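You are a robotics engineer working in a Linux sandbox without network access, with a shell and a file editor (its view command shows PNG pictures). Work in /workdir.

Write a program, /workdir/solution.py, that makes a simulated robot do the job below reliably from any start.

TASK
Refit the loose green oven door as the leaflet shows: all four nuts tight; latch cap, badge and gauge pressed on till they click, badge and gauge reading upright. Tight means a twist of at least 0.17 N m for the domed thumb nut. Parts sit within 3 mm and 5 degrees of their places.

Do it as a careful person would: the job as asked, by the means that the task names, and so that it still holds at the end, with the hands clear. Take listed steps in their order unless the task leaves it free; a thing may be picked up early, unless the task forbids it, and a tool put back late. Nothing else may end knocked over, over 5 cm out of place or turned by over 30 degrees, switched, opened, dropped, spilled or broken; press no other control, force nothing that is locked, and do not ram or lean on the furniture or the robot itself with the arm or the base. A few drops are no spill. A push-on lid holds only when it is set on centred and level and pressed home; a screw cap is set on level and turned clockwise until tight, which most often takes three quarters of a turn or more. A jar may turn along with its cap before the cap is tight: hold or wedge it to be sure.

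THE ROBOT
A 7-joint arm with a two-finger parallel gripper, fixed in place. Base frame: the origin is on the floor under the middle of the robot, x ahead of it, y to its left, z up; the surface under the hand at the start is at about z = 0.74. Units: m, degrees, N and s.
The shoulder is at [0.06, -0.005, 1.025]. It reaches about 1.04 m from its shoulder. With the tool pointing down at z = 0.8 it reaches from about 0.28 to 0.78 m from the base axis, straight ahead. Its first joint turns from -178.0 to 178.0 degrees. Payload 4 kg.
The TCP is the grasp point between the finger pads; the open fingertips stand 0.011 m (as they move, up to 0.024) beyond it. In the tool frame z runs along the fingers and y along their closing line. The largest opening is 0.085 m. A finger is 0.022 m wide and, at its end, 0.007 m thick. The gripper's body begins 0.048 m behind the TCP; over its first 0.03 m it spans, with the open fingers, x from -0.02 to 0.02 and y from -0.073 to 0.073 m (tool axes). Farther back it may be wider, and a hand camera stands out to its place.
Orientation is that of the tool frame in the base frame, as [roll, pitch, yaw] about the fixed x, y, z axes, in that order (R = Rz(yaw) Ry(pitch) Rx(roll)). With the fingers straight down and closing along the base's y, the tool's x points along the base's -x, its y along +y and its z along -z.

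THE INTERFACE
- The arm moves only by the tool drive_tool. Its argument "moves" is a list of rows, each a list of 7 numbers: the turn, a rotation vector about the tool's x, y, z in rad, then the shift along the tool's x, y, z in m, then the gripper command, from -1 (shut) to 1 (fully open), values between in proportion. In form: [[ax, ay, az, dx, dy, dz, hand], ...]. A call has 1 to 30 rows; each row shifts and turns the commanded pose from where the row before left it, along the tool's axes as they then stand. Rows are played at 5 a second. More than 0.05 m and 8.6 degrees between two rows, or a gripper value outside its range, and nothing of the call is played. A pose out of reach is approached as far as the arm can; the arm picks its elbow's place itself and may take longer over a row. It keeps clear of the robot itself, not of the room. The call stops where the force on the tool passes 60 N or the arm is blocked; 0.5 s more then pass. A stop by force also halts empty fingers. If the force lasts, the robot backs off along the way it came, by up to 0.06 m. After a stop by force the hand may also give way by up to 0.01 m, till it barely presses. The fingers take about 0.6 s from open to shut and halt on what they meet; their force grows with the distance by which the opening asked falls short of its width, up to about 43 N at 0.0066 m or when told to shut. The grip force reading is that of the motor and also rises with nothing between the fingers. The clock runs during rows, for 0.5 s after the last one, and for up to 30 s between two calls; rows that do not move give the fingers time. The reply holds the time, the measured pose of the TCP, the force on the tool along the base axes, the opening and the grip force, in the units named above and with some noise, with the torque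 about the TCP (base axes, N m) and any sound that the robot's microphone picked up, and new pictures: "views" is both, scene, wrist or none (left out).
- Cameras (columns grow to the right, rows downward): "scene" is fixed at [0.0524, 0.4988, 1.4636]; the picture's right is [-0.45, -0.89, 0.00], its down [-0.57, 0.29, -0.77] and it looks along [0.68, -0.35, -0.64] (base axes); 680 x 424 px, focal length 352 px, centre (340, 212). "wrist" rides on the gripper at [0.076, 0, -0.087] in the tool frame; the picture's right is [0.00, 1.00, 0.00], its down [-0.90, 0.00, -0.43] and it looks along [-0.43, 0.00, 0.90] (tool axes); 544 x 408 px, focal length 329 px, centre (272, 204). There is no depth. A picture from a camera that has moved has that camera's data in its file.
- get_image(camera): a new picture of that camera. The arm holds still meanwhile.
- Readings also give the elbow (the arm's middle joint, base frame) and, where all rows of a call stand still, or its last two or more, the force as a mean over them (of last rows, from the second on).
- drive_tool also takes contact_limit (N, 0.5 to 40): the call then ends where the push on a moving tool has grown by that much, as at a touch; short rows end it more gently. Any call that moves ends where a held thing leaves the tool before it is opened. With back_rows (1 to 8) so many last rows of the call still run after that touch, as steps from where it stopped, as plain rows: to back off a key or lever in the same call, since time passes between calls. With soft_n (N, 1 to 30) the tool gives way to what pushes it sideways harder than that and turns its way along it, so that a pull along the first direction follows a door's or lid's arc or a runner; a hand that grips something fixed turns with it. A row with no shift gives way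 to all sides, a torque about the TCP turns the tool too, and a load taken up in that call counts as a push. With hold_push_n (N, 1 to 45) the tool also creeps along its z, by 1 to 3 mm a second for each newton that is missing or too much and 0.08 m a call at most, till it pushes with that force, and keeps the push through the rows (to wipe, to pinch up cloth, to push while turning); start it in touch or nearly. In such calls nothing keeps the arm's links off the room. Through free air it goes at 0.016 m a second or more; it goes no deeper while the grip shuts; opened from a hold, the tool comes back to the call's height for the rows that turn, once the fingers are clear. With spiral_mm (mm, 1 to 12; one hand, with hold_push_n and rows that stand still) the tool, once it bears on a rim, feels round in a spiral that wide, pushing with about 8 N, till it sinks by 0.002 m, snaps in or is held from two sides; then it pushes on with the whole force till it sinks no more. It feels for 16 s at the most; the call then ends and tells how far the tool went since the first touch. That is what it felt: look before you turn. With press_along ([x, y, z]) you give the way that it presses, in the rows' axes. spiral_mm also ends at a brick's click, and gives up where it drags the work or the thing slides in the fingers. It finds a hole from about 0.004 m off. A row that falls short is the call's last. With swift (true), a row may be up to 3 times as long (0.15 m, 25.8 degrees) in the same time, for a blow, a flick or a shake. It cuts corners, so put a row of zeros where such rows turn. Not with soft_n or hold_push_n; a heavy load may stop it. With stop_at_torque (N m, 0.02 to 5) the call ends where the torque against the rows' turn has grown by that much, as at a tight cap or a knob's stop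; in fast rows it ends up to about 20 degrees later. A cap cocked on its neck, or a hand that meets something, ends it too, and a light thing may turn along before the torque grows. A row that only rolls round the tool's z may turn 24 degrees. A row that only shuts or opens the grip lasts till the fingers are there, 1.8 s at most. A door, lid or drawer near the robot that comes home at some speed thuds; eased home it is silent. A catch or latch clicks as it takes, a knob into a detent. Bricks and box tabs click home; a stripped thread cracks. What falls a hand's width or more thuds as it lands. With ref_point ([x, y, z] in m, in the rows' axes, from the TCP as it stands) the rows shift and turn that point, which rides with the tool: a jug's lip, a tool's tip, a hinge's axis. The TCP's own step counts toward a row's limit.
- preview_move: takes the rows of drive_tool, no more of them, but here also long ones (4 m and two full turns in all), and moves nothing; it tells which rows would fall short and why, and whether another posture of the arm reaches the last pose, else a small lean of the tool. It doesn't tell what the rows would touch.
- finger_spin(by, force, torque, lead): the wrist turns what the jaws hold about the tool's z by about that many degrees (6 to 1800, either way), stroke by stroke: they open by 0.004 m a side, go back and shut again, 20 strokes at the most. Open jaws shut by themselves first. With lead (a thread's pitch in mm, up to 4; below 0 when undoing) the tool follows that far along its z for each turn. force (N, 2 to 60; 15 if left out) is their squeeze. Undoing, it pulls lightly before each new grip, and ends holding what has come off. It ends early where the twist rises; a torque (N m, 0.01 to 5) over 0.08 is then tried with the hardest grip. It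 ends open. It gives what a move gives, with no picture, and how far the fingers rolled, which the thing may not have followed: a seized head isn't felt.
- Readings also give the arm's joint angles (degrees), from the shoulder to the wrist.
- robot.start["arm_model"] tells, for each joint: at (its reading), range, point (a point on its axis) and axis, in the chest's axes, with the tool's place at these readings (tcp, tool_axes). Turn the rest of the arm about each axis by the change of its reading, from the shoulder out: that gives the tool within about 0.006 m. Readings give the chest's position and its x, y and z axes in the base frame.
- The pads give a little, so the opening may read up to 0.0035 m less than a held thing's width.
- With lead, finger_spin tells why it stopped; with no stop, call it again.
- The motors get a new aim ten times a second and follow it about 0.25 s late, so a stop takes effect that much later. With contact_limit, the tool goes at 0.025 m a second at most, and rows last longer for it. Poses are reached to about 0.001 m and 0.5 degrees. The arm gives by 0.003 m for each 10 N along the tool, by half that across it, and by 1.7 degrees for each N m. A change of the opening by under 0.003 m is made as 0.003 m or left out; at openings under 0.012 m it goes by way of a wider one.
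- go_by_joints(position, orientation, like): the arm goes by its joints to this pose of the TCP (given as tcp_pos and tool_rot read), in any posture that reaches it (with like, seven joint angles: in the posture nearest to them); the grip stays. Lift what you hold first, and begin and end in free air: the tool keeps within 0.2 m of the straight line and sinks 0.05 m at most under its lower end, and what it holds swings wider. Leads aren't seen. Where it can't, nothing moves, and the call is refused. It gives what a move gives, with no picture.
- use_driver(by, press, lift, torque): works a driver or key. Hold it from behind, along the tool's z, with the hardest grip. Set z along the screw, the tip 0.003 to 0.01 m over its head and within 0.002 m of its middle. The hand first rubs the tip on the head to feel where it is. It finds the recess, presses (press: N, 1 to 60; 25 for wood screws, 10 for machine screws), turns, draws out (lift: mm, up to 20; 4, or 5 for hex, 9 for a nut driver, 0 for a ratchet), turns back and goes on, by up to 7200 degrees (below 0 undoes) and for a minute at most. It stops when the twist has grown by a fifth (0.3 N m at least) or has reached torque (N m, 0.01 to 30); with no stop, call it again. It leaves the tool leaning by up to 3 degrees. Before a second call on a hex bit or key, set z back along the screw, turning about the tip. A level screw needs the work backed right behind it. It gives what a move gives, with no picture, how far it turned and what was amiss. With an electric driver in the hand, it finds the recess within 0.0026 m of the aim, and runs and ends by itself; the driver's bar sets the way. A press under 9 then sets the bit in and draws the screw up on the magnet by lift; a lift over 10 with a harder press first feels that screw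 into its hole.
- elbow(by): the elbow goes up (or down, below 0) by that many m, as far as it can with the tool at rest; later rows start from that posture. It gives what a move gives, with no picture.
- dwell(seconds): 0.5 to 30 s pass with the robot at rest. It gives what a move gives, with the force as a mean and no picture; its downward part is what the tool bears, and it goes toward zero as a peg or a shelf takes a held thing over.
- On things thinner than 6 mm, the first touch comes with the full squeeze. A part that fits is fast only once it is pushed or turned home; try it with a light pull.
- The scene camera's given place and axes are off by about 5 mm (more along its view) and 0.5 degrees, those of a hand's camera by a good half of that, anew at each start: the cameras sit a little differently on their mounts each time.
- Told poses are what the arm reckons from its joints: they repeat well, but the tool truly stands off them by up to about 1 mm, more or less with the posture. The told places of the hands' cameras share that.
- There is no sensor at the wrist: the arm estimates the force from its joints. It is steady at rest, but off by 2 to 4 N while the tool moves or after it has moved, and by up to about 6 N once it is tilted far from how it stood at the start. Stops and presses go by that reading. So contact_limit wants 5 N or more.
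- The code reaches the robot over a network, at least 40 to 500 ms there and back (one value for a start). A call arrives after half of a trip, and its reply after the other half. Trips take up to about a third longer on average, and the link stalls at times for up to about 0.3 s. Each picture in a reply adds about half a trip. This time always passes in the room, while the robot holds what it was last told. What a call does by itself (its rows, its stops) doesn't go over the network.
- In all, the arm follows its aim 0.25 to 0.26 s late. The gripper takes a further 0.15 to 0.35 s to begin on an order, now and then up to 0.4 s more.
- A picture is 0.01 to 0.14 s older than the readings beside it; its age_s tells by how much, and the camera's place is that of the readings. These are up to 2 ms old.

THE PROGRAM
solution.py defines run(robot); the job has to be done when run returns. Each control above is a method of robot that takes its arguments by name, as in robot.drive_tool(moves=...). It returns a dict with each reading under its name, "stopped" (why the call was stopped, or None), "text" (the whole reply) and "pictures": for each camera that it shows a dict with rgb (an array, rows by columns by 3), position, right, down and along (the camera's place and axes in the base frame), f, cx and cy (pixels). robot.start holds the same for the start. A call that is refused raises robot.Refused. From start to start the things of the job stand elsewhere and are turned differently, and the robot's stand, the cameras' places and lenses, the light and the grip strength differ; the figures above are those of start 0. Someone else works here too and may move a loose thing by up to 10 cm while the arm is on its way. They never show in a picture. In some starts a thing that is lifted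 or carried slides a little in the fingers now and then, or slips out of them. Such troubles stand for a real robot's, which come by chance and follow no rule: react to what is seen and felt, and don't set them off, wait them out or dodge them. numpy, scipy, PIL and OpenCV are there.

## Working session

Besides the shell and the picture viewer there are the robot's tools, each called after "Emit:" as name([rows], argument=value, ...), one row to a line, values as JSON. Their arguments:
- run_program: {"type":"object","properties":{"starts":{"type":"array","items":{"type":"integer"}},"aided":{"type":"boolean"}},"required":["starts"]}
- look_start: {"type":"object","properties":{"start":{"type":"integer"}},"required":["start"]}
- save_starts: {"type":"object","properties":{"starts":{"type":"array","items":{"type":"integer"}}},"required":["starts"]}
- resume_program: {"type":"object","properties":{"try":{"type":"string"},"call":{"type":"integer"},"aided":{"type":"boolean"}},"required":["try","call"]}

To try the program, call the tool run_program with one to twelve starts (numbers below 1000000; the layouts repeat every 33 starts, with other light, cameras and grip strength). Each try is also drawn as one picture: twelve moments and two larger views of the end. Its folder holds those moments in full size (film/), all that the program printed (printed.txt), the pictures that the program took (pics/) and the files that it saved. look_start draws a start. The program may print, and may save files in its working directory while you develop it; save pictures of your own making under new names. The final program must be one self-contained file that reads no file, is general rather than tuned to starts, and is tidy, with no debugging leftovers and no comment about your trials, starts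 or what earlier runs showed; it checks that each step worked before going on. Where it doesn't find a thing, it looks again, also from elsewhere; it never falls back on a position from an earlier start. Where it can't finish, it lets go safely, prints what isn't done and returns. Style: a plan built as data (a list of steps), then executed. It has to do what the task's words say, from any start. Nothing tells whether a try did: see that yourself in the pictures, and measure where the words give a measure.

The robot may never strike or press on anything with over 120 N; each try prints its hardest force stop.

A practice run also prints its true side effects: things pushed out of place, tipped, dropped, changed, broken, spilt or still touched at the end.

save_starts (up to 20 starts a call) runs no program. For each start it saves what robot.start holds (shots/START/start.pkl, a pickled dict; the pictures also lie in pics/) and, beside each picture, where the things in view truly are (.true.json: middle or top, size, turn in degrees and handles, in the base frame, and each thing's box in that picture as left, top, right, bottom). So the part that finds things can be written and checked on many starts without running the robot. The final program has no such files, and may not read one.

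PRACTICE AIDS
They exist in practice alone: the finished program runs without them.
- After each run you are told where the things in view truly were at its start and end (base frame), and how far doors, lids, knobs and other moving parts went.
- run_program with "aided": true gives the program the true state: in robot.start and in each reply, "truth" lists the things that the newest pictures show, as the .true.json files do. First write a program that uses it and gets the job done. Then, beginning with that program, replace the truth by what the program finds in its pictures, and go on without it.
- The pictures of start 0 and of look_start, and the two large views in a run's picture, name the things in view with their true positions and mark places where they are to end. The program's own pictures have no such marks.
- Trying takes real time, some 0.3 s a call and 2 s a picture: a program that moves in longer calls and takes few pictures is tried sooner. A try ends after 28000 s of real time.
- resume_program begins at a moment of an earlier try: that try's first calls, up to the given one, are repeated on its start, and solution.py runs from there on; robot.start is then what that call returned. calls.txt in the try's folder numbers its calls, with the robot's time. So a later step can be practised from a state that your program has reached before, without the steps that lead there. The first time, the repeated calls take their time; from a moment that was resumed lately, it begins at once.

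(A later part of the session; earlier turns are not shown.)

View /workdir/tmp/a.png

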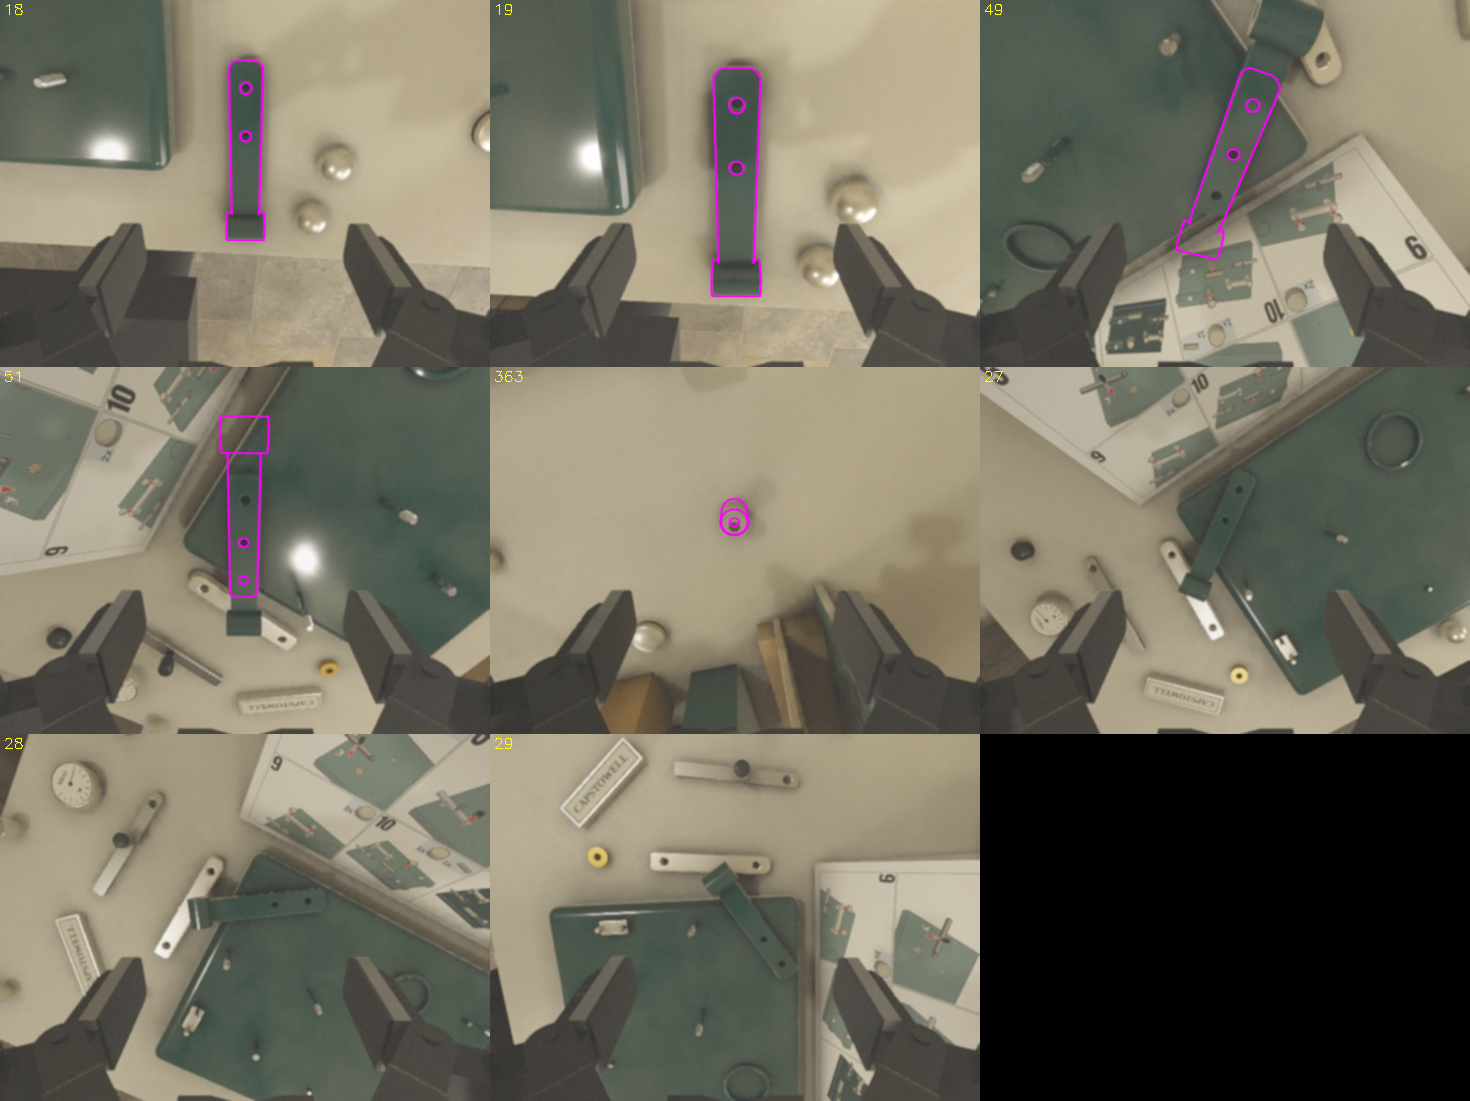

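```bash
cd /workdir/dev; wc -l src/*.py; cat build.sh; cat bx.sh; ls /workdir; ls /workdir/tries 2>/dev/null | tail -5
```

```text
   69 src/a_geometry.py
  197 src/b_arm.py
  207 src/c_shapes.py
  150 src/d_views.py
  233 src/e_finding.py
  172 src/f_grips.py
  611 src/g_job.py
 1639 total
#!/bin/bash
# usage: build.sh final | build.sh dev "QUICK list"
cd /workdir/dev
cat src/*.py > ../solution.py
if [ "$1" = dev ]; then echo "QUICK = $2" >> ../solution.py; cat wrap.py >> ../solution.py; fi
python -c "import ast;ast.parse(open('/workdir/solution.py').read())" && wc -l ../solution.py
#!/bin/bash
cd /workdir/dev; ./build.sh dev "[2,3,10,11]"; cat $1 >> ../solution.py; echo "$2" >> ../solution.py
dev
pics
runs
shots
solution.py
start0
tmp
```

```bash
cd /workdir/dev; cat src/g_job.py
```

```text
# ---------------------------------------------------------------- the plan

@dataclass(eq=False)
class Step:
    what: str
    kind: Kind
    seat: tuple                 # of the part's underside, in mm along, up and over the door
    rise: float                 # mm over its seat at which the part meets its pins
    rest: float                 # mm over its seat under which it is on them
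    finish: str = 'set'         # 'set', 'screw' or 'press'


PLAN = [
    Step('upper hinge strap', STRAP, (154.3, 75, 34), 20, 4.5),
    Step('lower hinge strap', STRAP, (154.3, -75, 34), 20, 4.5),
    Step('nut on the upper strap', NUT, (135, 75, 45), 9, 7.5, 'screw'),
    Step('nut on the lower strap', NUT, (135, -75, 45), 9, 7.5, 'screw'),
    Step('latch bush', BUSH, (-95, -60, 34), 24, 5),
    Step('latch bar', LATCH, (-147.2, -60, 42), 16, 5),
    Step('latch cap', CAP, (-95, -60, 50), 8, 4, 'press'),
    Step('outer pillar', PILLAR, (-172, 25, 34), 46, 5),
    Step('inner pillar', PILLAR, (-72, 25, 34), 46, 5),
    Step('handle bar', HANDLE, (-120.8, 25, 60), 20, 5),
    Step('outer nut on the handle', NUT, (-172, 25, 71), 9, 7.5, 'screw'),
    Step('inner nut on the handle', NUT, (-72, 25, 71), 9, 7.5, 'screw'),
    Step('heat gauge', GAUGE, (25, 70, 34), 5, 3, 'press'),
    Step('name badge', BADGE, (25, -85, 34), 5.5, 3.5, 'press')]

# Where the hand's camera looks (mm along and up the door), how it is turned and leant, and from how far.
TOUR = [(0, -90, 0, 18, 400), (-300, 170, 45, 18, 340), (-320, 30, 80, 18, 350), (-270, -110, 110, 18, 340),
        (-100, -40, 110, 15, 240), (-60, -110, 40, 15, 250), (70, 20, -30, 15, 240), (100, -100, -110, 15, 240),
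        (270, -110, -110, 18, 340), (320, 30, -80, 18, 350), (300, 170, -45, 18, 340)]
WORKPLACE = (-480, 480, -235, 350)
TIGHT = 0.25                    # N m
THREAD = 1200                   # degrees that a nut takes at the least before it can be tight
ATTEMPTS, SURVEYS = 8, 5        # for each step
GIVE = 0.3 * MM                 # of the arm along the tool, for each newton
CLOSE = [(14, 7), (8, 4), (5, 2.2), (4, 1.4), (3, 1.0)]
SHOWS = 0.27                    # the match from which a part counts as seen


# ---------------------------------------------------------------- the job

class Job:
    def __init__(self, robot):
        self.robot, self.arm = robot, Arm(robot)
        self.mount, self.twists = np.eye(4), itertools.cycle((1.0, 0.88, 0.76))
        self.door = self.bench = self.leaflet = None        # the bench is where the door lay at first
        self.loose, self.doubted, self.fitted, self.bad_grips = [], [], [], []
        self.held = self.grip = self.in_hand = self.lost_at = None
        self.tumbled = set()                                # kinds that may lie fallen over, or on the door
        self.screwed, self.surveys = {step: 0.0 for step in PLAN}, 0

    # ---- what is where

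    def seat_of(self, step, door=None):
        return (self.door if door is None else door) @ pose(np.array(step.seat) * MM)

    def parts(self):
        return self.loose + [Part(step.kind, self.seat_of(step)) for step in self.fitted]

    def low_obstacles(self, but):
        return np.vstack([apply(self.door, DOOR_FACE), skin(DOOR[1:], self.door),
                          *[skin(part.kind.shape, part.pose) for part in self.parts() if part is not but]])

    def tall_obstacles(self):
        if self.leaflet is None:
            return np.zeros((0, 3))
        return np.vstack([apply(self.leaflet, LEAFLET_SHEET), apply(self.bench, SURROUNDINGS)])

    def obstacles(self, but):
        return np.vstack([self.low_obstacles(but), self.tall_obstacles()])

    def blockers(self, T, reach=0.12):
        """The shapes and poses of the other parts near that pose."""
        return [(part.kind.shape, part.pose) for part in self.parts()
                if part is not self.held and MM < norm(part.pose[:3, 3] - T[:3, 3]) < reach]

    def over_door(self, points, margin=0.0):
        return within(self.door, DOOR_BOX + np.multiply(margin, (-1, 1, -1, 1)), points)

    def over_table(self, points):
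        return ~np.any([self.over_door(points), within(self.leaflet, LEAFLET_FOOT, points),
                        ~within(self.bench, WORKPLACE, points),
                        *[within(self.bench, np.add(box[:4], (-8, 8, -8, 8)), points) for box in NEIGHBOURS]], axis=0)

    def vacant(self, frame, box):
        """The mm cells of the box, on the table's level or the door's, where a part may lie unknown."""
        floor, taken = grid(frame, box, 1.0, 0), [(part.spine(), part.kind.width + 16) for part in self.parts()]
        if frame[2, 3] < TABLE + 10 * MM:
            free = self.over_table(floor).astype(np.uint8)
        else:
            free = self.over_door(floor).astype(np.uint8)
            taken += [(apply(self.door, [piece.points.mean(0)]), 24) for piece in DOOR[1:]]
        for spine, width in taken:
            ends = (apply(inv(frame), spine[[0, -1]])[:, :2] / MM - box[::2]).round().astype(int).tolist()
            cv2.line(free, *ends, 0, int(width))
        return free

    def doubts(self, part):
        """How often such a part was looked or reached for there in vain; as one lying otherwise counts half."""
        return sum(((other.kind is part.kind) + (other.kind.upright is part.kind.upright)) / 2
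                   for other in self.doubted if part.overlaps(other))

    # ---- getting about

    def way_to(self, goal, level):
        """Poses that lead to goal, with the TCP no lower than level between its ends, clear of what stands tall."""
        arm, tall, load, best = self.arm, self.tall_obstacles(), [], (-np.inf, None)
        if self.held:
            points = skin(self.held.kind.shape, self.in_hand) / MM
            load = [(points[:, 0].min(), points[:, 0].max(), abs(points[:, 1]).max(), -10, points[:, 2].max() + 12)]

        def room(poses):
            return min(clearance(T, arm.opening, max(arm.opening, arm.width), tall, load) for T in poses)

        enough = min(room([arm.aim, goal]) - 2, 25)
        for up, front in itertools.product((0, 0.05, 0.1), (0.4, 0.1, 0.02)):
            ends = [raised(T, max(level + up - T[2, 3], 0)) for T in (arm.aim, goal)]
            drawn = [pose(-self.bench[:3, 1] * max(apply(inv(self.bench), T[:3, 3])[1] - front, 0)) @ T for T in ends]
            way = [within_reach(T) for T in (ends[0], *drawn, ends[1])] + [goal]
            best = max(best, (room(arm.route(way, 0.025)), way), key=lambda option: option[0])
            if best[0] >= enough:
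                break
        return best[1]

    def way_with_part(self, goal):
        """As way_to, but only as high as the held part and the hand need to clear what lies under their way."""
        points, level, ends = self.low_obstacles(self.held), TABLE, (self.arm.aim, goal)
        hang = max(T[2, 3] - min(underside(self.held.kind.shape, T @ self.in_hand), lowest(T, self.arm.width))
                   for T in ends)
        reach = 0.7 * self.held.kind.length + 45 + 100 * max(norm(tilt_and_yaw(T)[0]) for T in ends)
        for _ in range(3):
            way = self.way_to(goal, level + 14 * MM + hang)
            track = np.vstack([np.linspace(a[:2, 3], b[:2, 3], 25) for a, b in zip([self.arm.aim] + way, way)])
            level = points[cKDTree(track).query(points[:, :2])[0] < reach * MM, 2].max(initial=level)
        return way

    def travel(self, goal, level=None, **options):
        """Goes to goal no lower than level or, with none given, carries the held part there."""
        arm = self.arm
        for _ in range(2):
            if arm.cramped or arm.flipped() and not self.held:
                arm.straighten()
            if not self.held:
                arm.lift_elbow()
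            arm.go(*(self.way_with_part(goal) if level is None else self.way_to(goal, level)), **options)
            if self.held or not arm.flipped():
                return

    def look(self, goal, level=None):
        self.travel(goal, level, rest=1, views='wrist')
        return View(self.arm.reply['pictures']['wrist'], self.mount, self.arm.at, self.arm.width)

    # ---- finding the door and the parts

    def find_door(self):
        """A first guess from the fixed camera; the arm moves aside if it is in the way."""
        picture = self.robot.start['pictures']['scene']
        for aside in (50, -50, 0):
            self.bench, match = spot_door([View(picture)], (0.35, 0.05), 850, 8)
            if match > 0.55:
                self.arm.unwind(bearing(downward(self.bench[:3, 3], 0)))
                return
            self.arm.unwind(aside)
            picture = self.robot.get_image(camera='scene')['pictures']['scene']
        raise Trouble('the door is not to be seen')

    def tour(self):
        """Looks the workplace over and fixes the door; the first time also the camera's mount and the leaflet."""
        arm = self.arm
        for _ in range(3):
            arm.opening, views, twist = arm.opening if self.held else OPEN, [], next(self.twists)
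            for u, v, yaw, lean, distance in TOUR:
                target = apply(self.bench, (u * MM, v * MM, 0.02))
                goal = vantage(target, heading(self.bench) + 90 + yaw * twist, lean, distance * MM)
                views.append(self.look(goal, TABLE if views else TABLE + 0.2))
            door, mount, match = calibrate(views, spot_door(views, self.bench[:3, 3], 400, 4)[0])
            if match > 0.25:
                if self.door is None:
                    self.bench, self.mount, self.leaflet = door, mount, spot_leaflet(views, door)
                self.door = door
                return views
        raise Trouble('the door does not show clearly')

    def find(self, wanted, views, box, strict):
        """Adds the likeliest place in the box for each wanted kind to the loose parts; faint kinds come last."""
        for faint in (False, True):
            kinds = [kind for kind in KINDS if kind.upright in wanted and (kind.upright in (NUT, LID)) == faint]
            tumbled, found = [kind for kind in kinds if kind.upright in self.tumbled], []
            for level, these in ((0, [kind for kind in kinds if kind in tumbled or not kind.fallen]), (DOOR_TOP, tumbled)):
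                frame = raised(self.bench, level * MM)
                if these:
                    found += sightings(these, views, frame, box, self.vacant(frame, box), [(DOOR[:1], self.door)])
            found = [part for part in found if part.on_door or not self.over_door(part.spine(), part.kind.width / 2 - 6).any()]
            for part in sorted(found, key=lambda part: 0.2 * self.doubts(part) + 0.1 * part.kind.fallen - part.score):
                least = {NUT: 0.5, LID: 0.85}.get(part.kind, 0.58 if part.kind in tumbled else 0.7)
                least += strict * (0.17 + 0.2 * self.doubts(part))
                if part.kind.upright in wanted and part.score > least and not any(map(part.overlaps, self.loose)):
                    part.tumbled = part.kind in tumbled
                    self.loose.append(part)
                    wanted.remove(part.kind.upright)

    def survey(self):
        """Finds the parts that are still to be fitted."""
        views, wanted = self.tour(), [step.kind for step in PLAN if step not in self.fitted]
        self.loose = [part for part in self.loose if part.on_door]
        for part in self.loose:
            if part.kind.upright in wanted:
                wanted.remove(part.kind.upright)
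        self.find([*wanted, LID, LID], views, WORKPLACE, strict=False)

    def search_near(self, kind, place):
        """Looks from three sides for a part that has left that place."""
        u, v, _ = apply(inv(self.bench), place) / MM
        target = apply(self.bench, np.array([np.clip(u, -400, 340), np.clip(v, -170, 190), 10]) * MM)
        facing = bearing(downward(target, 0))
        self.arm.opening = OPEN
        views = [self.look(vantage(target, facing + yaw, 14, 0.33), TABLE + 0.2) for yaw in (-60, 0, 60)]
        box = tuple(np.clip(np.round([u - 190, u + 190, v - 190, v + 190]),
                            np.repeat(WORKPLACE[::2], 2), np.repeat(WORKPLACE[1::2], 2)))
        self.find([kind], views, box, strict=True)

    def recognise(self, part, views, kinds, yaws):
        """Corrects a lying part's pose and kind by close views; returns how well it shows there (1 is enough)."""
        blockers, options = [(DOOR[:1], self.door), *self.blockers(part.pose)], []
        for kind in kinds:
            starts = [part.pose @ pose(yaw=yaw) for yaw in (yaws if kind.length else [0])]
            if kind.upright is NUT:
                starts += [part.pose @ pose(shift) for shift in circle(5 * MM, 0, n=5)]
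            options += [Part(kind, *fit(outline(kind, T), T, views, CLOSE, blockers=blockers)) for T in starts]
        best = max(options, key=lambda one: one.score + 0.5 * min(hollowness(one.kind.shape, one.pose, views), 0.3)
                   - 0.02 * one.kind.fallen - 0.1 * self.doubts(one))
        part.kind, part.pose = best.kind, best.pose
        if part.kind in (GAUGE, BADGE):
            part.pose, _ = max((read_print(part.kind, part.pose, view) for view in views), key=lambda one: one[1])
        return best.score / (SHOWS * (0.65 if part.kind.upright is NUT else 1) * 0.8 ** min(self.doubts(part), 2))

    def examine(self, part):
        """Looks at a part from all round to tell which way up it lies; tells whether it shows there."""
        middle, obstacles, facing = apply(part.pose, (0, 0, 10 * MM)), self.obstacles(part), bearing(downward(part.pose[:3, 3], 0))
        spots = [[vantage(middle, facing + yaw + more, lean, distance) for distance in (0.19, 0.25, 0.33)
                  for lean in (-8, 8) for more in (0, -25, 25)] for yaw in (-120, -40, 40, 120)]
        spots = [next((T for T in these if strain(T) < 15 and clearance(T, OPEN, OPEN, obstacles) > 15), None)
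                 for these in spots]
        views = [self.look(T, TABLE + 0.135) for T in spots if T is not None]
        yaws = range(0, 360, 180 if part.kind.upright.length else 30)
        kinds = [kind for kind in KINDS if kind.upright is part.kind.upright]
        return bool(views) and self.recognise(part, views, kinds, yaws) > 0.75

    # ---- taking a part and putting it down

    def take(self, step):
        """Finds a part for the step and gets it into a grip from which it can be fitted."""
        for _ in range(14):
            if self.lost_at is not None:
                place, self.lost_at = self.lost_at, None
                self.search_near(step.kind, place)
            parts = [part for part in self.loose if part.kind.upright is step.kind]
            missing = len(parts) < sum(other.kind is step.kind and other not in self.fitted for other in PLAN)
            if missing and self.surveys < (2 if parts else SURVEYS):
                if self.surveys:
                    self.tumbled.add(step.kind)
                self.surveys += 1
                self.survey()
< truncated lines 266-291 >
... *setting) or grip
        return grip

    def line_up(self, part, step):
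        """Chooses a grip and brings the hand over it, with close looks; None where the part is not there."""
        self.arm.opening = OPEN
        if part.tumbled and not self.examine(part):
            return None
        for first in (True, False, False, False):
            grip, before = self.choose_grip(part, step), part.pose
            if not grip:
                return None
            level = TABLE + 0.135 if first else grip.tool[2, 3] + 0.1
            if part.kind.fallen or part.kind.domed and (part.on_door or part.tumbled):
                self.travel(within_reach(raised(grip.tool, grip.hover)), level)
                return grip
            view = self.look(within_reach(raised(grip.tool, 0.1 if first else grip.hover)), level)
            if self.recognise(part, [view], [part.kind], (0, 180) if part.kind is HANDLE else (0,)) < 1:
                return None
            turn = wrap(2 * heading(part.pose @ inv(before))) / 2 * (not grip.hold.round)
            if not first and norm(part.pose[:3, 3] - before[:3, 3]) < 8 * MM and abs(turn) < 10:
                grip.tool = pose(part.pose[:3, 3], turn) @ pose(-before[:3, 3]) @ grip.tool
                return grip

    def slide(self, part, grip):
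        """Bears lightly on the part with the shut fingertips and draws it into the open."""
        arm = self.arm
        shift = plan_slide(part, self.obstacles(part), self.over_door if part.on_door else self.over_table)
        self.bad_grips.append(grip.tool)
        arm.opening = 0
        arm.go(raised(grip.tool, 0.025), rest=4)
        arm.feel(raised(grip.tool, -5 * MM), 3 * MM, 5)
        bearing_on = pose((0, 0, min(grip.tool[2, 3] - 1.5 * MM - arm.at[2, 3], 0))) @ arm.at
        arm.note(arm.play(arm.route([bearing_on, within_reach(pose(shift) @ bearing_on)], 8 * MM)))
        arm.go(within_reach(raised(arm.aim, 0.04)), step=0.02, rest=1)
        part.pose = pose(shift) @ part.pose
        self.lose(part, part.pose[:3, 3])

    def grasp(self, part, grip):
        """Goes down round the part and shuts the fingers; tells whether they have it."""
        arm, over = self.arm, within_reach(raised(grip.tool, grip.hover))
        self.bad_grips.append(grip.tool)
        arm.opening = grip.opening
        arm.go(over, rest=3)
        arm.play(arm.route([raised(grip.tool, 0.035), grip.tool], 6 * MM) + [grip.tool], contact_limit=10)
        if arm.at[2, 3] - grip.tool[2, 3] > 2.5 * MM:
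            arm.go(over)
            self.suspect(part)
            if len(self.bad_grips) % 3 == 0:
                self.lose(part, part.pose[:3, 3])
            return False
        self.shut_on(part, grip)
        if grip.swing and self.holding():
            arm.set_fingers(grip.ajar)
            arm.go(grip.tool @ pose(yaw=grip.swing), rest=1)
            self.shut_on(part, grip)
        if not self.holding():
            self.suspect(part)
            self.doubted.append(part)
            self.lose(part, part.pose[:3, 3])
            self.let_go()
            return False
        self.bad_grips.clear()
        return True

    def suspect(self, part):
        """Notes that the part may lie otherwise than was thought."""
        part.tumbled = True
        self.tumbled.add(part.kind.upright)

    def shut_on(self, part, grip):
        grip.tool = self.arm.at
        part.pose = grip.squared(part)
        self.arm.set_fingers(0)
        self.held, self.grip, self.in_hand = part, grip, inv(self.arm.at) @ part.pose

    def holding(self):
        return self.held is not None and abs(self.arm.width / MM - self.grip.hold.width) < 2.2

    def ease_off(self):
        arm, push = self.arm, self.arm.reply['force'][2] - 3
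        if push > 2:
            arm.note(arm.play([raised(arm.aim, push * GIVE)] * 6))

    def let_go(self):
        """Takes the push off, opens the fingers a little and draws them back and up."""
        arm = self.arm
        self.ease_off()
        arm.set_fingers(min(arm.width + RELEASE, OPEN))
        self.held, back = None, arm.aim @ pose((0, 0, -0.02))
        arm.go(back, within_reach(raised(back, 0.02)), step=0.02, rest=1)

    def resting_places(self, part, obstacles):
        """Free spots for a part: on the door or, where it has to be looked at again, far from things on the table."""
        spots = apply(self.door, np.array([(u, v, DOOR_TOP) for u in (30, 60, 0) for v in (-18, -35)]) * MM)
        if not part.tumbled:
            return spots
        table = grid(self.bench, np.add(WORKPLACE, (90, -90, 70, -90)), 25, 0).reshape(-1, 3)
        table = table[self.over_table(table)]
        gap, radius = cKDTree(obstacles[:, :2]).query(table[:, :2])[0], norm((table - SHOULDER)[:, :2], axis=1)
        worth = np.minimum(gap, 0.1) - np.maximum(abs(radius - 0.52) - 0.1, 0) - norm(table - self.arm.at[:3, 3], axis=1) / 20
        return np.vstack([table[np.argsort(-worth)[:24:2]], spots])

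    def put_down(self):
        """Lays the held part where the hand can take it from straight above; a fallen one is turned up on the way."""
        arm, part, grip = self.arm, self.held, self.grip
        obstacles, stance = self.obstacles(part), grip.tool if grip.laid is None else grip.laid
        middle, points = (0, 0, part.kind.height / 2 * MM), skin(part.kind.shape, self.in_hand)
        foot = np.r_[apply(stance @ self.in_hand, middle)[:2],
                     min(underside(part.kind.shape, stance @ self.in_hand), lowest(stance, arm.width))]
        options = []
        for spot in self.resting_places(part, obstacles):
            near = obstacles[(obstacles[:, 2] > spot[2] + 3 * MM) & (norm(obstacles - spot, axis=1) < 0.45)]
            tree = cKDTree(near[near[:, 2] < TABLE + 0.1, :2])
            for yaw in range(0, 360, 20):
                tool = pose(spot, yaw) @ pose(-foot) @ stance
                if reachable(tool):
                    room = min(clearance(tool, arm.width, arm.width + RELEASE, near),
                               tree.query(apply(tool, points)[:, :2])[0].min() / MM - 12)
                    cost = strain(tool) + max(22 - room, 0) + 15 * max(4 - room, 0) + 30 * (spot[2] > TABLE + 10 * MM)
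                    options.append((cost, tool, spot[2]))
        if not options:
            raise Trouble('there is no place to lay the part down')
        _, tool, ground = min(options, key=lambda option: option[0])
        self.travel(raised(tool, 12 * MM))
        arm.feel(raised(tool, -1.5 * MM), 3 * MM, 6)
        T = arm.at @ self.in_hand
        yaw = heading(T @ screw(turn=(0, np.pi / 2, 0)) if grip.laid is not None and grip.hold.becomes else T)
        if grip.laid is not None:
            part.kind = grip.hold.becomes or part.kind.upright
        part.pose = pose((*apply(T, middle)[:2], ground), yaw)
        self.let_go()

    # ---- fitting a part

    def check_grip(self, view):
        """Measures where the part is in the fingers."""
        kind, T = self.held.kind, view.tool @ self.in_hand
        square = pose(yaw=0 if kind.length else tilt_and_yaw(view.tool)[1] - heading(T))
        fits = [fit(kind.shape, T @ square @ pose((slide * MM, 0, 0)), [view], CLOSE[1:],
                    np.array([2, 200, 2000, FIXED, FIXED, 1])) for slide in (0, -5, 5, -10, 10)]
        found, match = max(fits, key=lambda one: one[1] - 5 * norm(one[0][:3, 3] - T[:3, 3]))
        if match > SHOWS:
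            T = found @ inv(square)
        if kind is GAUGE:
            T, _ = read_print(kind, T, view)
        self.in_hand = inv(view.tool) @ T

    def sight_door(self, view):
        """The door's pose as the arm reckons it in this posture; None if it is not where it was."""
        blockers = self.blockers(view.tool, 0.3) + [(self.held.kind.shape, view.tool @ self.in_hand)]
        door, match = fit(DOOR, self.door, [view], CLOSE[2:], np.array([25, 25, FIXED, FIXED, FIXED, 8]), blockers)
        return door if match > 0.17 else None

    def seated_tool(self, step, door):
        """The upright tool pose that has the held part on its seat."""
        seat = self.seat_of(step, door)
        yaw = tilt_and_yaw(seat @ inv(self.in_hand))[1] if step.kind.turns_matter else bearing(downward(seat[:3, 3], 0))
        tool = downward((0, 0, 0), yaw)
        return pose(seat[:3, 3] - (tool @ self.in_hand)[:3, 3]) @ tool

    def set_on(self, step):
        """Brings the held part over its pins and down onto them."""
        arm, hover, door, toured = self.arm, (step.rise + 9) * MM, self.door, False

        def gap():
            return (arm.at[2, 3] - tool[2, 3]) / MM

        for _ in range(3):
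            view = self.look(raised(self.seated_tool(step, door), hover))
            if not self.holding():
                raise Trouble('the part has slipped')
            if not step.kind.domed:
                self.check_grip(view)
            door = self.sight_door(view)
            if door is None and not toured:
                self.tour()
                door, toured = self.door, True
                continue
            door = self.door if door is None else door
            tool = self.seated_tool(step, door)
            arm.go(raised(tool, hover - 4 * MM), rest=1)
            arm.sounds.clear()
            arm.feel(raised(tool, -2 * MM), 3 * MM, 6)
            if gap() > 1.5:
                arm.bear(10, 4)
            if gap() > step.rest:
                arm.bear(10, 3, spiral_mm=4)
            aside = norm(arm.at[:2, 3] - tool[:2, 3]) / MM
            if self.holding() and gap() < step.rest and aside < 6:
                self.loose.remove(self.held)
                self.fitted.append(step)
                if step.kind is NUT and aside > 2:
                    self.let_go()
                return
            self.ease_off()
            arm.go(raised(arm.aim, hover - gap() * MM))
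            if step.kind.domed:
                break
        raise Trouble('it does not go onto its pins')

    def screw_down(self, step):
        """Turns the nut until, at the end of its thread, the twist tells that it is tight."""
        arm, middle = self.arm, apply(self.seat_of(step), (0, 0, 7 * MM + finger_tip(NUT.width * MM)))
        if not self.held:
            tool = downward(middle, bearing(downward(middle, 0)))
            arm.opening = (NUT.width + 14) * MM
            self.travel(raised(tool, 0.03), tool[2, 3] + 0.04, rest=3)
            arm.feel(tool, 5 * MM, 8)
        self.held = None
        for _ in range(4):
            reply = arm.note(self.robot.finger_spin(by=1800, force=15, torque=TIGHT, lead=1.0))
            arm.opening, stopped = arm.width, reply['stopped'] or ''
            self.screwed[step] += abs(reply.get('fingers rolled', 0))
            if 'twist' in stopped and self.screwed[step] > THREAD:
                return
            if arm.width < (NUT.width - 5) * MM:
                break
        if 'twist' not in stopped:
            self.unfit(step)
        raise Trouble('the nut does not run down and get tight')

    def press_home(self, step):
        """Pushes harder and harder till the part clicks: in the grip first, then with the shut fingertips."""
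        arm = self.arm
        for push in (14, 22, 30):
            if self.held and 'snap' not in arm.sounds:
                arm.bear(push, 5)
        if 'snap' in arm.sounds:
            return
        if self.held:
            self.let_go()
        top = apply(self.seat_of(step), (0, 0, step.kind.height * MM + finger_tip(0)))
        tool = downward(top, tilt_and_yaw(arm.aim)[1])
        self.travel(raised(tool, 0.015), tool[2, 3] + 0.03)
        arm.set_fingers(0)
        arm.feel(raised(tool, -2 * MM), 3 * MM, 6)
        for push in (30, 38, 45):
            if 'snap' not in arm.sounds:
                arm.bear(push, 6)
        for _ in range(4):
            if 'snap' not in arm.sounds and arm.reply['force'][2] < 53:
                arm.note(arm.play([raised(arm.aim, -3 * GIVE)] * 3))
        if 'snap' not in arm.sounds:
            raise Trouble('it does not click')

    def inspect(self, step):
        """Makes sure that the part shows on its seat, with its print upright."""
        seat, self.arm.opening = self.seat_of(step), OPEN
        for _ in range(2):
            view = self.look(within_reach(raised(self.arm.aim, 0.04)), TABLE)
            T, match = fit(step.kind.shape, seat, [view], CLOSE[1:], blockers=self.blockers(seat))
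            if step.kind in (GAUGE, BADGE):
                T, _ = read_print(step.kind, T, view)
            off = inv(seat) @ T
            if match > 0.8 * SHOWS and norm(off[:3, 3]) < 3 * MM and abs(heading(off)) < 5:
                return
        if step.finish == 'set':
            self.unfit(step, T)
        raise Trouble('it does not show on its seat')

    def unfit(self, step, T=None):
        """Counts the step's part as loose again."""
        self.fitted.remove(step)
        self.screwed[step] = 0.0
        self.loose.append(Part(step.kind, self.seat_of(step) if T is None else T))

    def carry_out(self, step):
        self.surveys = 0
        for attempt in range(ATTEMPTS):
            try:
                if attempt:
                    self.free_hand()
                if step not in self.fitted:
                    self.take(step)
                    self.set_on(step)
                if step.finish == 'screw':
                    self.screw_down(step)
                elif step.finish == 'press':
                    self.press_home(step)
                self.let_go()
                if not step.kind.domed:
                    self.inspect(step)
                return
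            except (Trouble, self.robot.Refused) as trouble:
                print(f'{step.what}: {trouble}')
        raise Trouble(f'gave up on the {step.what}')

    def free_hand(self):
        """After a mishap: lays down what is still held, and draws the hand up."""
        if self.held in self.loose:
            self.suspect(self.held)
            if self.holding():
                return self.put_down()
            self.lose(self.held, (self.arm.at @ self.in_hand)[:3, 3])
        if self.held or self.arm.at[2, 3] < TABLE + 0.12 and not self.arm.cramped:
            self.let_go()

    def withdraw(self):
        self.free_hand()
        if self.arm.cramped:
            self.arm.straighten()
        self.arm.opening = OPEN
        self.arm.go(within_reach(raised(self.arm.aim, max(TABLE + 0.24 - self.arm.aim[2, 3], 0))))


def run(robot):
    job, todo = Job(robot), list(PLAN)
    try:
        job.find_door()
        job.survey()
        while todo:
            job.carry_out(todo[0])
            todo.pop(0)
    except (Trouble, robot.Refused) as trouble:
        print('Stopped:', trouble)
    try:
        job.withdraw()
    except (Trouble, robot.Refused) as trouble:
        print('The hand could not be drawn clear:', trouble)
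    print('Not done: ' + ', '.join(step.what for step in todo) if todo else 'The door is refitted.')
```

```bash
cd /workdir/dev; sed -n 262,295p src/g_job.py; cat src/a_geometry.py src/b_arm.py
```

```text
                if self.surveys:
                    self.tumbled.add(step.kind)
                self.surveys += 1
                self.survey()
                continue
            if not parts:
                break
            part = max(parts, key=lambda part: (part.tumbled, part.on_door, part.score - 0.2 * self.doubts(part)))
            grip = self.line_up(part, step)
            if not grip:
                self.doubted.append(part)
                self.lose(part, part.pose[:3, 3])
            elif not grip.hold.width:
                self.slide(part, grip)
            elif self.grasp(part, grip):
                if grip.fits:
                    return
                self.put_down()
        raise Trouble(f'no {step.kind.name} is to be had')

    def lose(self, part, place):
        self.loose.remove(part)
        self.lost_at = place

    def choose_grip(self, part, step):
        """A grip on the part or, where none suits a long part, a place to bear on it."""
        setting = self.seat_of(step), self.obstacles(part), self.bad_grips
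        grip = plan_grip(part, HOLDS[part.kind], *setting)
        if part.kind in TOPS and (not grip or grip.room < 1.5 or len(self.bad_grips) % 3 == 2):
            return plan_grip(part, TOPS[part.kind], *setting) or grip
        return grip

    def line_up(self, part, step):
        """Chooses a grip and brings the hand over it, with close looks; None where the part is not there."""
import itertools
import re
from dataclasses import dataclass

import cv2
import numpy as np
from scipy.spatial import ConvexHull, cKDTree
from scipy.spatial.transform import Rotation as Rot

MM = 1e-3
TABLE = 0.74
inv, norm = np.linalg.inv, np.linalg.norm


class Trouble(Exception):
    """A step did not work."""


# ---------------------------------------------------------------- geometry

def pose(p=(0, 0, 0), yaw=0.0):
    T = np.eye(4)
    c, s = np.cos(np.radians(yaw)), np.sin(np.radians(yaw))
    T[:2, :2], T[:3, 3] = [[c, -s], [s, c]], p
    return T


def screw(shift=(0, 0, 0), turn=(0, 0, 0)):
    T = np.eye(4)
    T[:3, :3], T[:3, 3] = Rot.from_rotvec(turn).as_matrix(), shift
    return T


def apply(T, points):
    return np.asarray(points, float) @ T[:3, :3].T + T[:3, 3]


def raised(T, height):
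    return pose((0, 0, height)) @ T


def wrap(angle):
    return (angle + 180.0) % 360.0 - 180.0


def heading(T):
    return np.degrees(np.arctan2(T[1, 0], T[0, 0]))


def turn_of(T):
    return Rot.from_matrix(T[:3, :3]).as_rotvec()


def close(A, B, mm, degrees):
    miss = inv(A) @ B
    return norm(miss[:3, 3]) < mm * MM and norm(turn_of(miss)) < np.radians(degrees)


def downward(p, yaw, lean=0.0):
    """Tool pose with the fingers down and the camera towards yaw; lean swings the fingers that way."""
    return pose(p, yaw) @ screw(turn=(0, -np.radians(lean), 0)) @ np.diag([1.0, -1.0, -1.0, 1.0])


def tilt_and_yaw(T):
    axis = np.cross((0, 0, -1.0), T[:3, 2])
    tilt = axis / max(norm(axis), 1e-9) * np.arctan2(norm(axis), -T[2, 2])
    return tilt, heading(screw(turn=-tilt) @ T)


# ---------------------------------------------------------------- the arm

SHOULDER = np.array([0.06, 0.0, 1.025])
UPPER_ARM, FOREARM, HAND = 0.421, 0.314, 0.310
NEAREST, FARTHEST, WRIST_BEND = 0.26, 0.722, 112.0
OPEN, RELEASE = 85 * MM, 13 * MM
CAMERA_AT, CAMERA_AXIS = np.array([0.076, 0, -0.086]), np.array([-0.43, 0, 0.903])


def wrist_of(T):
    """The wrist's centre, from the shoulder."""
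    return T[:3, 3] - HAND * T[:3, 2] - SHOULDER


def bearing(T):
    x, y, _ = wrist_of(T)
    return np.degrees(np.arctan2(y, x))


def winding(T):
    """About how far the last joint is turned from its middle."""
    return wrap(tilt_and_yaw(T)[1] - bearing(T))


def forearm(T):
    """The forearm's direction with the elbow up."""
    w = wrist_of(T)
    d = np.clip(norm(w), NEAREST, FARTHEST)
    slope = np.arcsin(w[2] / norm(w)) - np.arccos((FOREARM ** 2 + d ** 2 - UPPER_ARM ** 2) / (2 * FOREARM * d))
    return np.r_[np.cos(slope) * w[:2] / norm(w[:2]), np.sin(slope)]


def stretch(T):
    """+1 where a pose is too far for the arm, -1 where it is too near, else 0."""
    d = norm(wrist_of(T))
    if not NEAREST < d < FARTHEST:
        return 1 if d > NEAREST else -1
    return int(forearm(T) @ T[:3, 2] < np.cos(np.radians(WRIST_BEND)))


def reachable(T):
    return not stretch(T) and not stretch(raised(T, 0.04)) and abs(winding(T)) < 150


def strain(T):
    """A cost that grows near the last joint's end, near a flip of the wrist and near the camera's mast."""
    x, y, _ = np.cross(forearm(T), T[:3, 2]) @ T[:3, :3]
    plain = winding(T)
    flip = wrap(np.degrees(np.arctan2(x, -y)) - plain)
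    wound = max(abs(plain), abs(plain + wrap(2 * flip) / 2))
    return (wound / 40 + (max(wound - 115, 0) / 6) ** 2 + min(abs(flip) / 25, 3.5) ** 2
            + (max(abs(bearing(T)) - 88, 0) / 3) ** 2)


def within_reach(T):
    """The pose, shifted towards or away from the robot as far as the arm needs."""
    T = T.copy()
    outward = wrist_of(T)[:2] / norm(wrist_of(T)[:2])
    for _ in range(150):
        if not stretch(T):
            break
        T[:2, 3] -= stretch(T) * 2 * MM * outward
    return T


def vantage(target, yaw, lean, distance):
    """A tool pose whose camera looks at target, swung about it where the arm needs that."""
    T = pose(target) @ downward((0, 0, 0), yaw, lean) @ pose(-CAMERA_AXIS * distance - CAMERA_AT)
    for _ in range(25):
        if not stretch(T):
            break
        across = np.cross(wrist_of(T), (0, 0, 1.0))
        swing = screw(turn=across / norm(across) * np.radians(2) * stretch(T))
        T = pose(target) @ swing @ pose(-np.asarray(target)) @ T
    return within_reach(T)


class Arm:
    """Turns goals into rows and keeps track of the pose that the robot was told."""

    def __init__(self, robot):
        self.robot, self.opening, self.sounds, self.cramped = robot, OPEN, set(), False
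        self.note(robot.start)

    def note(self, reply, aim=None):
        self.reply = reply
        self.sounds.update(re.findall(r'\w+', str(reply.get('heard', ''))))
        self.at = screw(reply['tcp_pos'], Rot.from_euler('xyz', reply['tool_rot'], degrees=True).as_rotvec())
        if aim is None or reply['stopped'] or not close(aim, self.at, 2.5, 1.5):
            self.aim, self.landings = self.at, 1
        else:
            miss, self.landings = inv(aim) @ self.at, min(self.landings + 1, 6)
            self.aim = aim @ screw(miss[:3, 3] / self.landings, turn_of(miss) / self.landings)
        return reply

    @property
    def width(self):
        return self.reply['grip_width']

    def play(self, path, **options):
        """Drives through a list of poses; options hold for the last call."""
        while True:
            now, path = path[:30], path[30:]
            steps = [inv(a) @ b for a, b in zip([self.aim] + now, now)]
            rows = [[*map(float, turn_of(s)), *map(float, s[:3, 3]), float(2 * self.opening / OPEN - 1)]
                    for s in steps]
            reply = self.note(self.robot.drive_tool(moves=rows, **({} if path else options)), now[-1])
            if not path or reply['stopped'] or not close(self.aim, now[-1], 30, 8):
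                return reply
            path = [now[-1], *path]

    def set_fingers(self, opening, **options):
        self.opening = opening
        return self.note(self.play([self.aim], **options))

    def bear(self, push, rows, **options):
        """Pushes along the tool with that force, standing still for so many rows."""
        return self.note(self.play([self.aim] * rows, hold_push_n=push, **options))

    def route(self, goals, step):
        path, beyond = [self.aim], self.reply['joint angles'][6] - winding(self.aim)
        yaw = bearing(self.aim) + winding(self.aim) + 360 * np.sign(beyond) * (abs(beyond) > 270)
        for goal in goals:
            start = path[-1]
            if len(path) > 1 and np.allclose(start, goal):
                continue
            a = np.r_[start[:3, 3], tilt_and_yaw(start)[0], yaw]
            yaw = bearing(goal) + winding(goal)
            b = np.r_[goal[:3, 3], tilt_and_yaw(goal)[0], yaw]
            turn = np.hypot(b[6] - a[6], np.degrees(norm(b[3:6] - a[3:6])))
            n = int(np.ceil(max(norm(b[:3] - a[:3]) / step, turn / 8.2, 1)))
            while True:
                leg = [within_reach(screw(q[:3], q[3:6]) @ downward((0, 0, 0), q[6]))
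                       for q in np.linspace(a, b, n + 1)[1:-1]] + [goal]
                if all(close(p, q, 49, 8.5) for p, q in zip([start] + leg, leg)):
                    break
                if n > 150:
                    raise Trouble('the arm finds no way there')
                n += 1
            path += leg
        return path[1:]

    def go(self, *goals, step=0.047, rest=0, **options):
        """Moves in free air; makes sure of getting there."""
        for _ in range(3):
            reply = self.play(self.route(goals, step) + [goals[-1]] * rest, **options)
            if reply['stopped']:
                self.cramped = 'left the tool' not in reply['stopped']
                raise Trouble('the arm was stopped on its way: ' + reply['stopped'])
            if close(goals[-1], self.at, 3, 2):
                return reply
            if not close(goals[-1], self.at, 20, 15):
                break
            goals = goals[-1:]
        self.cramped = True
        raise Trouble('the arm falls short of a pose')

    def head_for(self, goal):
        """Moves towards goal as far as the arm can."""
        self.play(self.route([within_reach(goal)], 0.03))

    def feel(self, goal, step, limit):
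        """Moves slowly towards goal, till a touch of so many newtons."""
        self.note(self.play(self.route([goal], step), contact_limit=limit))

    def lift_elbow(self):
        if abs(self.reply['joint angles'][2]) > 30:
            self.note(self.robot.elbow(by=0.2))

    def flipped(self):
        *_, roll, _, wound = self.reply['joint angles']
        return max(abs(roll), abs(wrap(wound - winding(self.aim)))) > 110

    def straighten(self):
        """Rises high, turning towards the front, and takes up the plain posture."""
        towards, wound = np.clip(bearing(self.aim), -70, 70), self.reply['joint angles'][6]
        swing = pose(SHOULDER, towards - bearing(self.aim)) @ pose(-SHOULDER)
        high = swing @ self.aim @ pose(yaw=30 * np.sign(wound) * (abs(wound) > 120))
        self.head_for(raised(self.aim, 0.05))
        self.head_for(downward((*high[:2, 3], TABLE + 0.36), tilt_and_yaw(high)[1]))
        if self.at[2, 3] > TABLE + 0.16:
            self.unwind(towards)
        self.cramped = False

    def unwind(self, towards):
        """Takes up the plain elbow-up posture, high over the table and facing that way."""
        for radius, height, aside in ((0.42, 1.09, 0), (0.50, 1.06, 0), (0.42, 1.10, 25), (0.42, 1.10, -25)):
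            yaw = float(towards + aside)
            goal = downward(apply(pose((*SHOULDER[:2], height), yaw), (radius, 0, 0)), yaw, 10)
            angles = Rot.from_matrix(goal[:3, :3]).as_euler('xyz', degrees=True)
            try:
                return self.note(self.robot.go_by_joints(position=goal[:3, 3].tolist(), orientation=angles.tolist(),
                                                         like=[yaw, 15, 0, 90, 0, 65, 0]))
            except self.robot.Refused:
                continue
```

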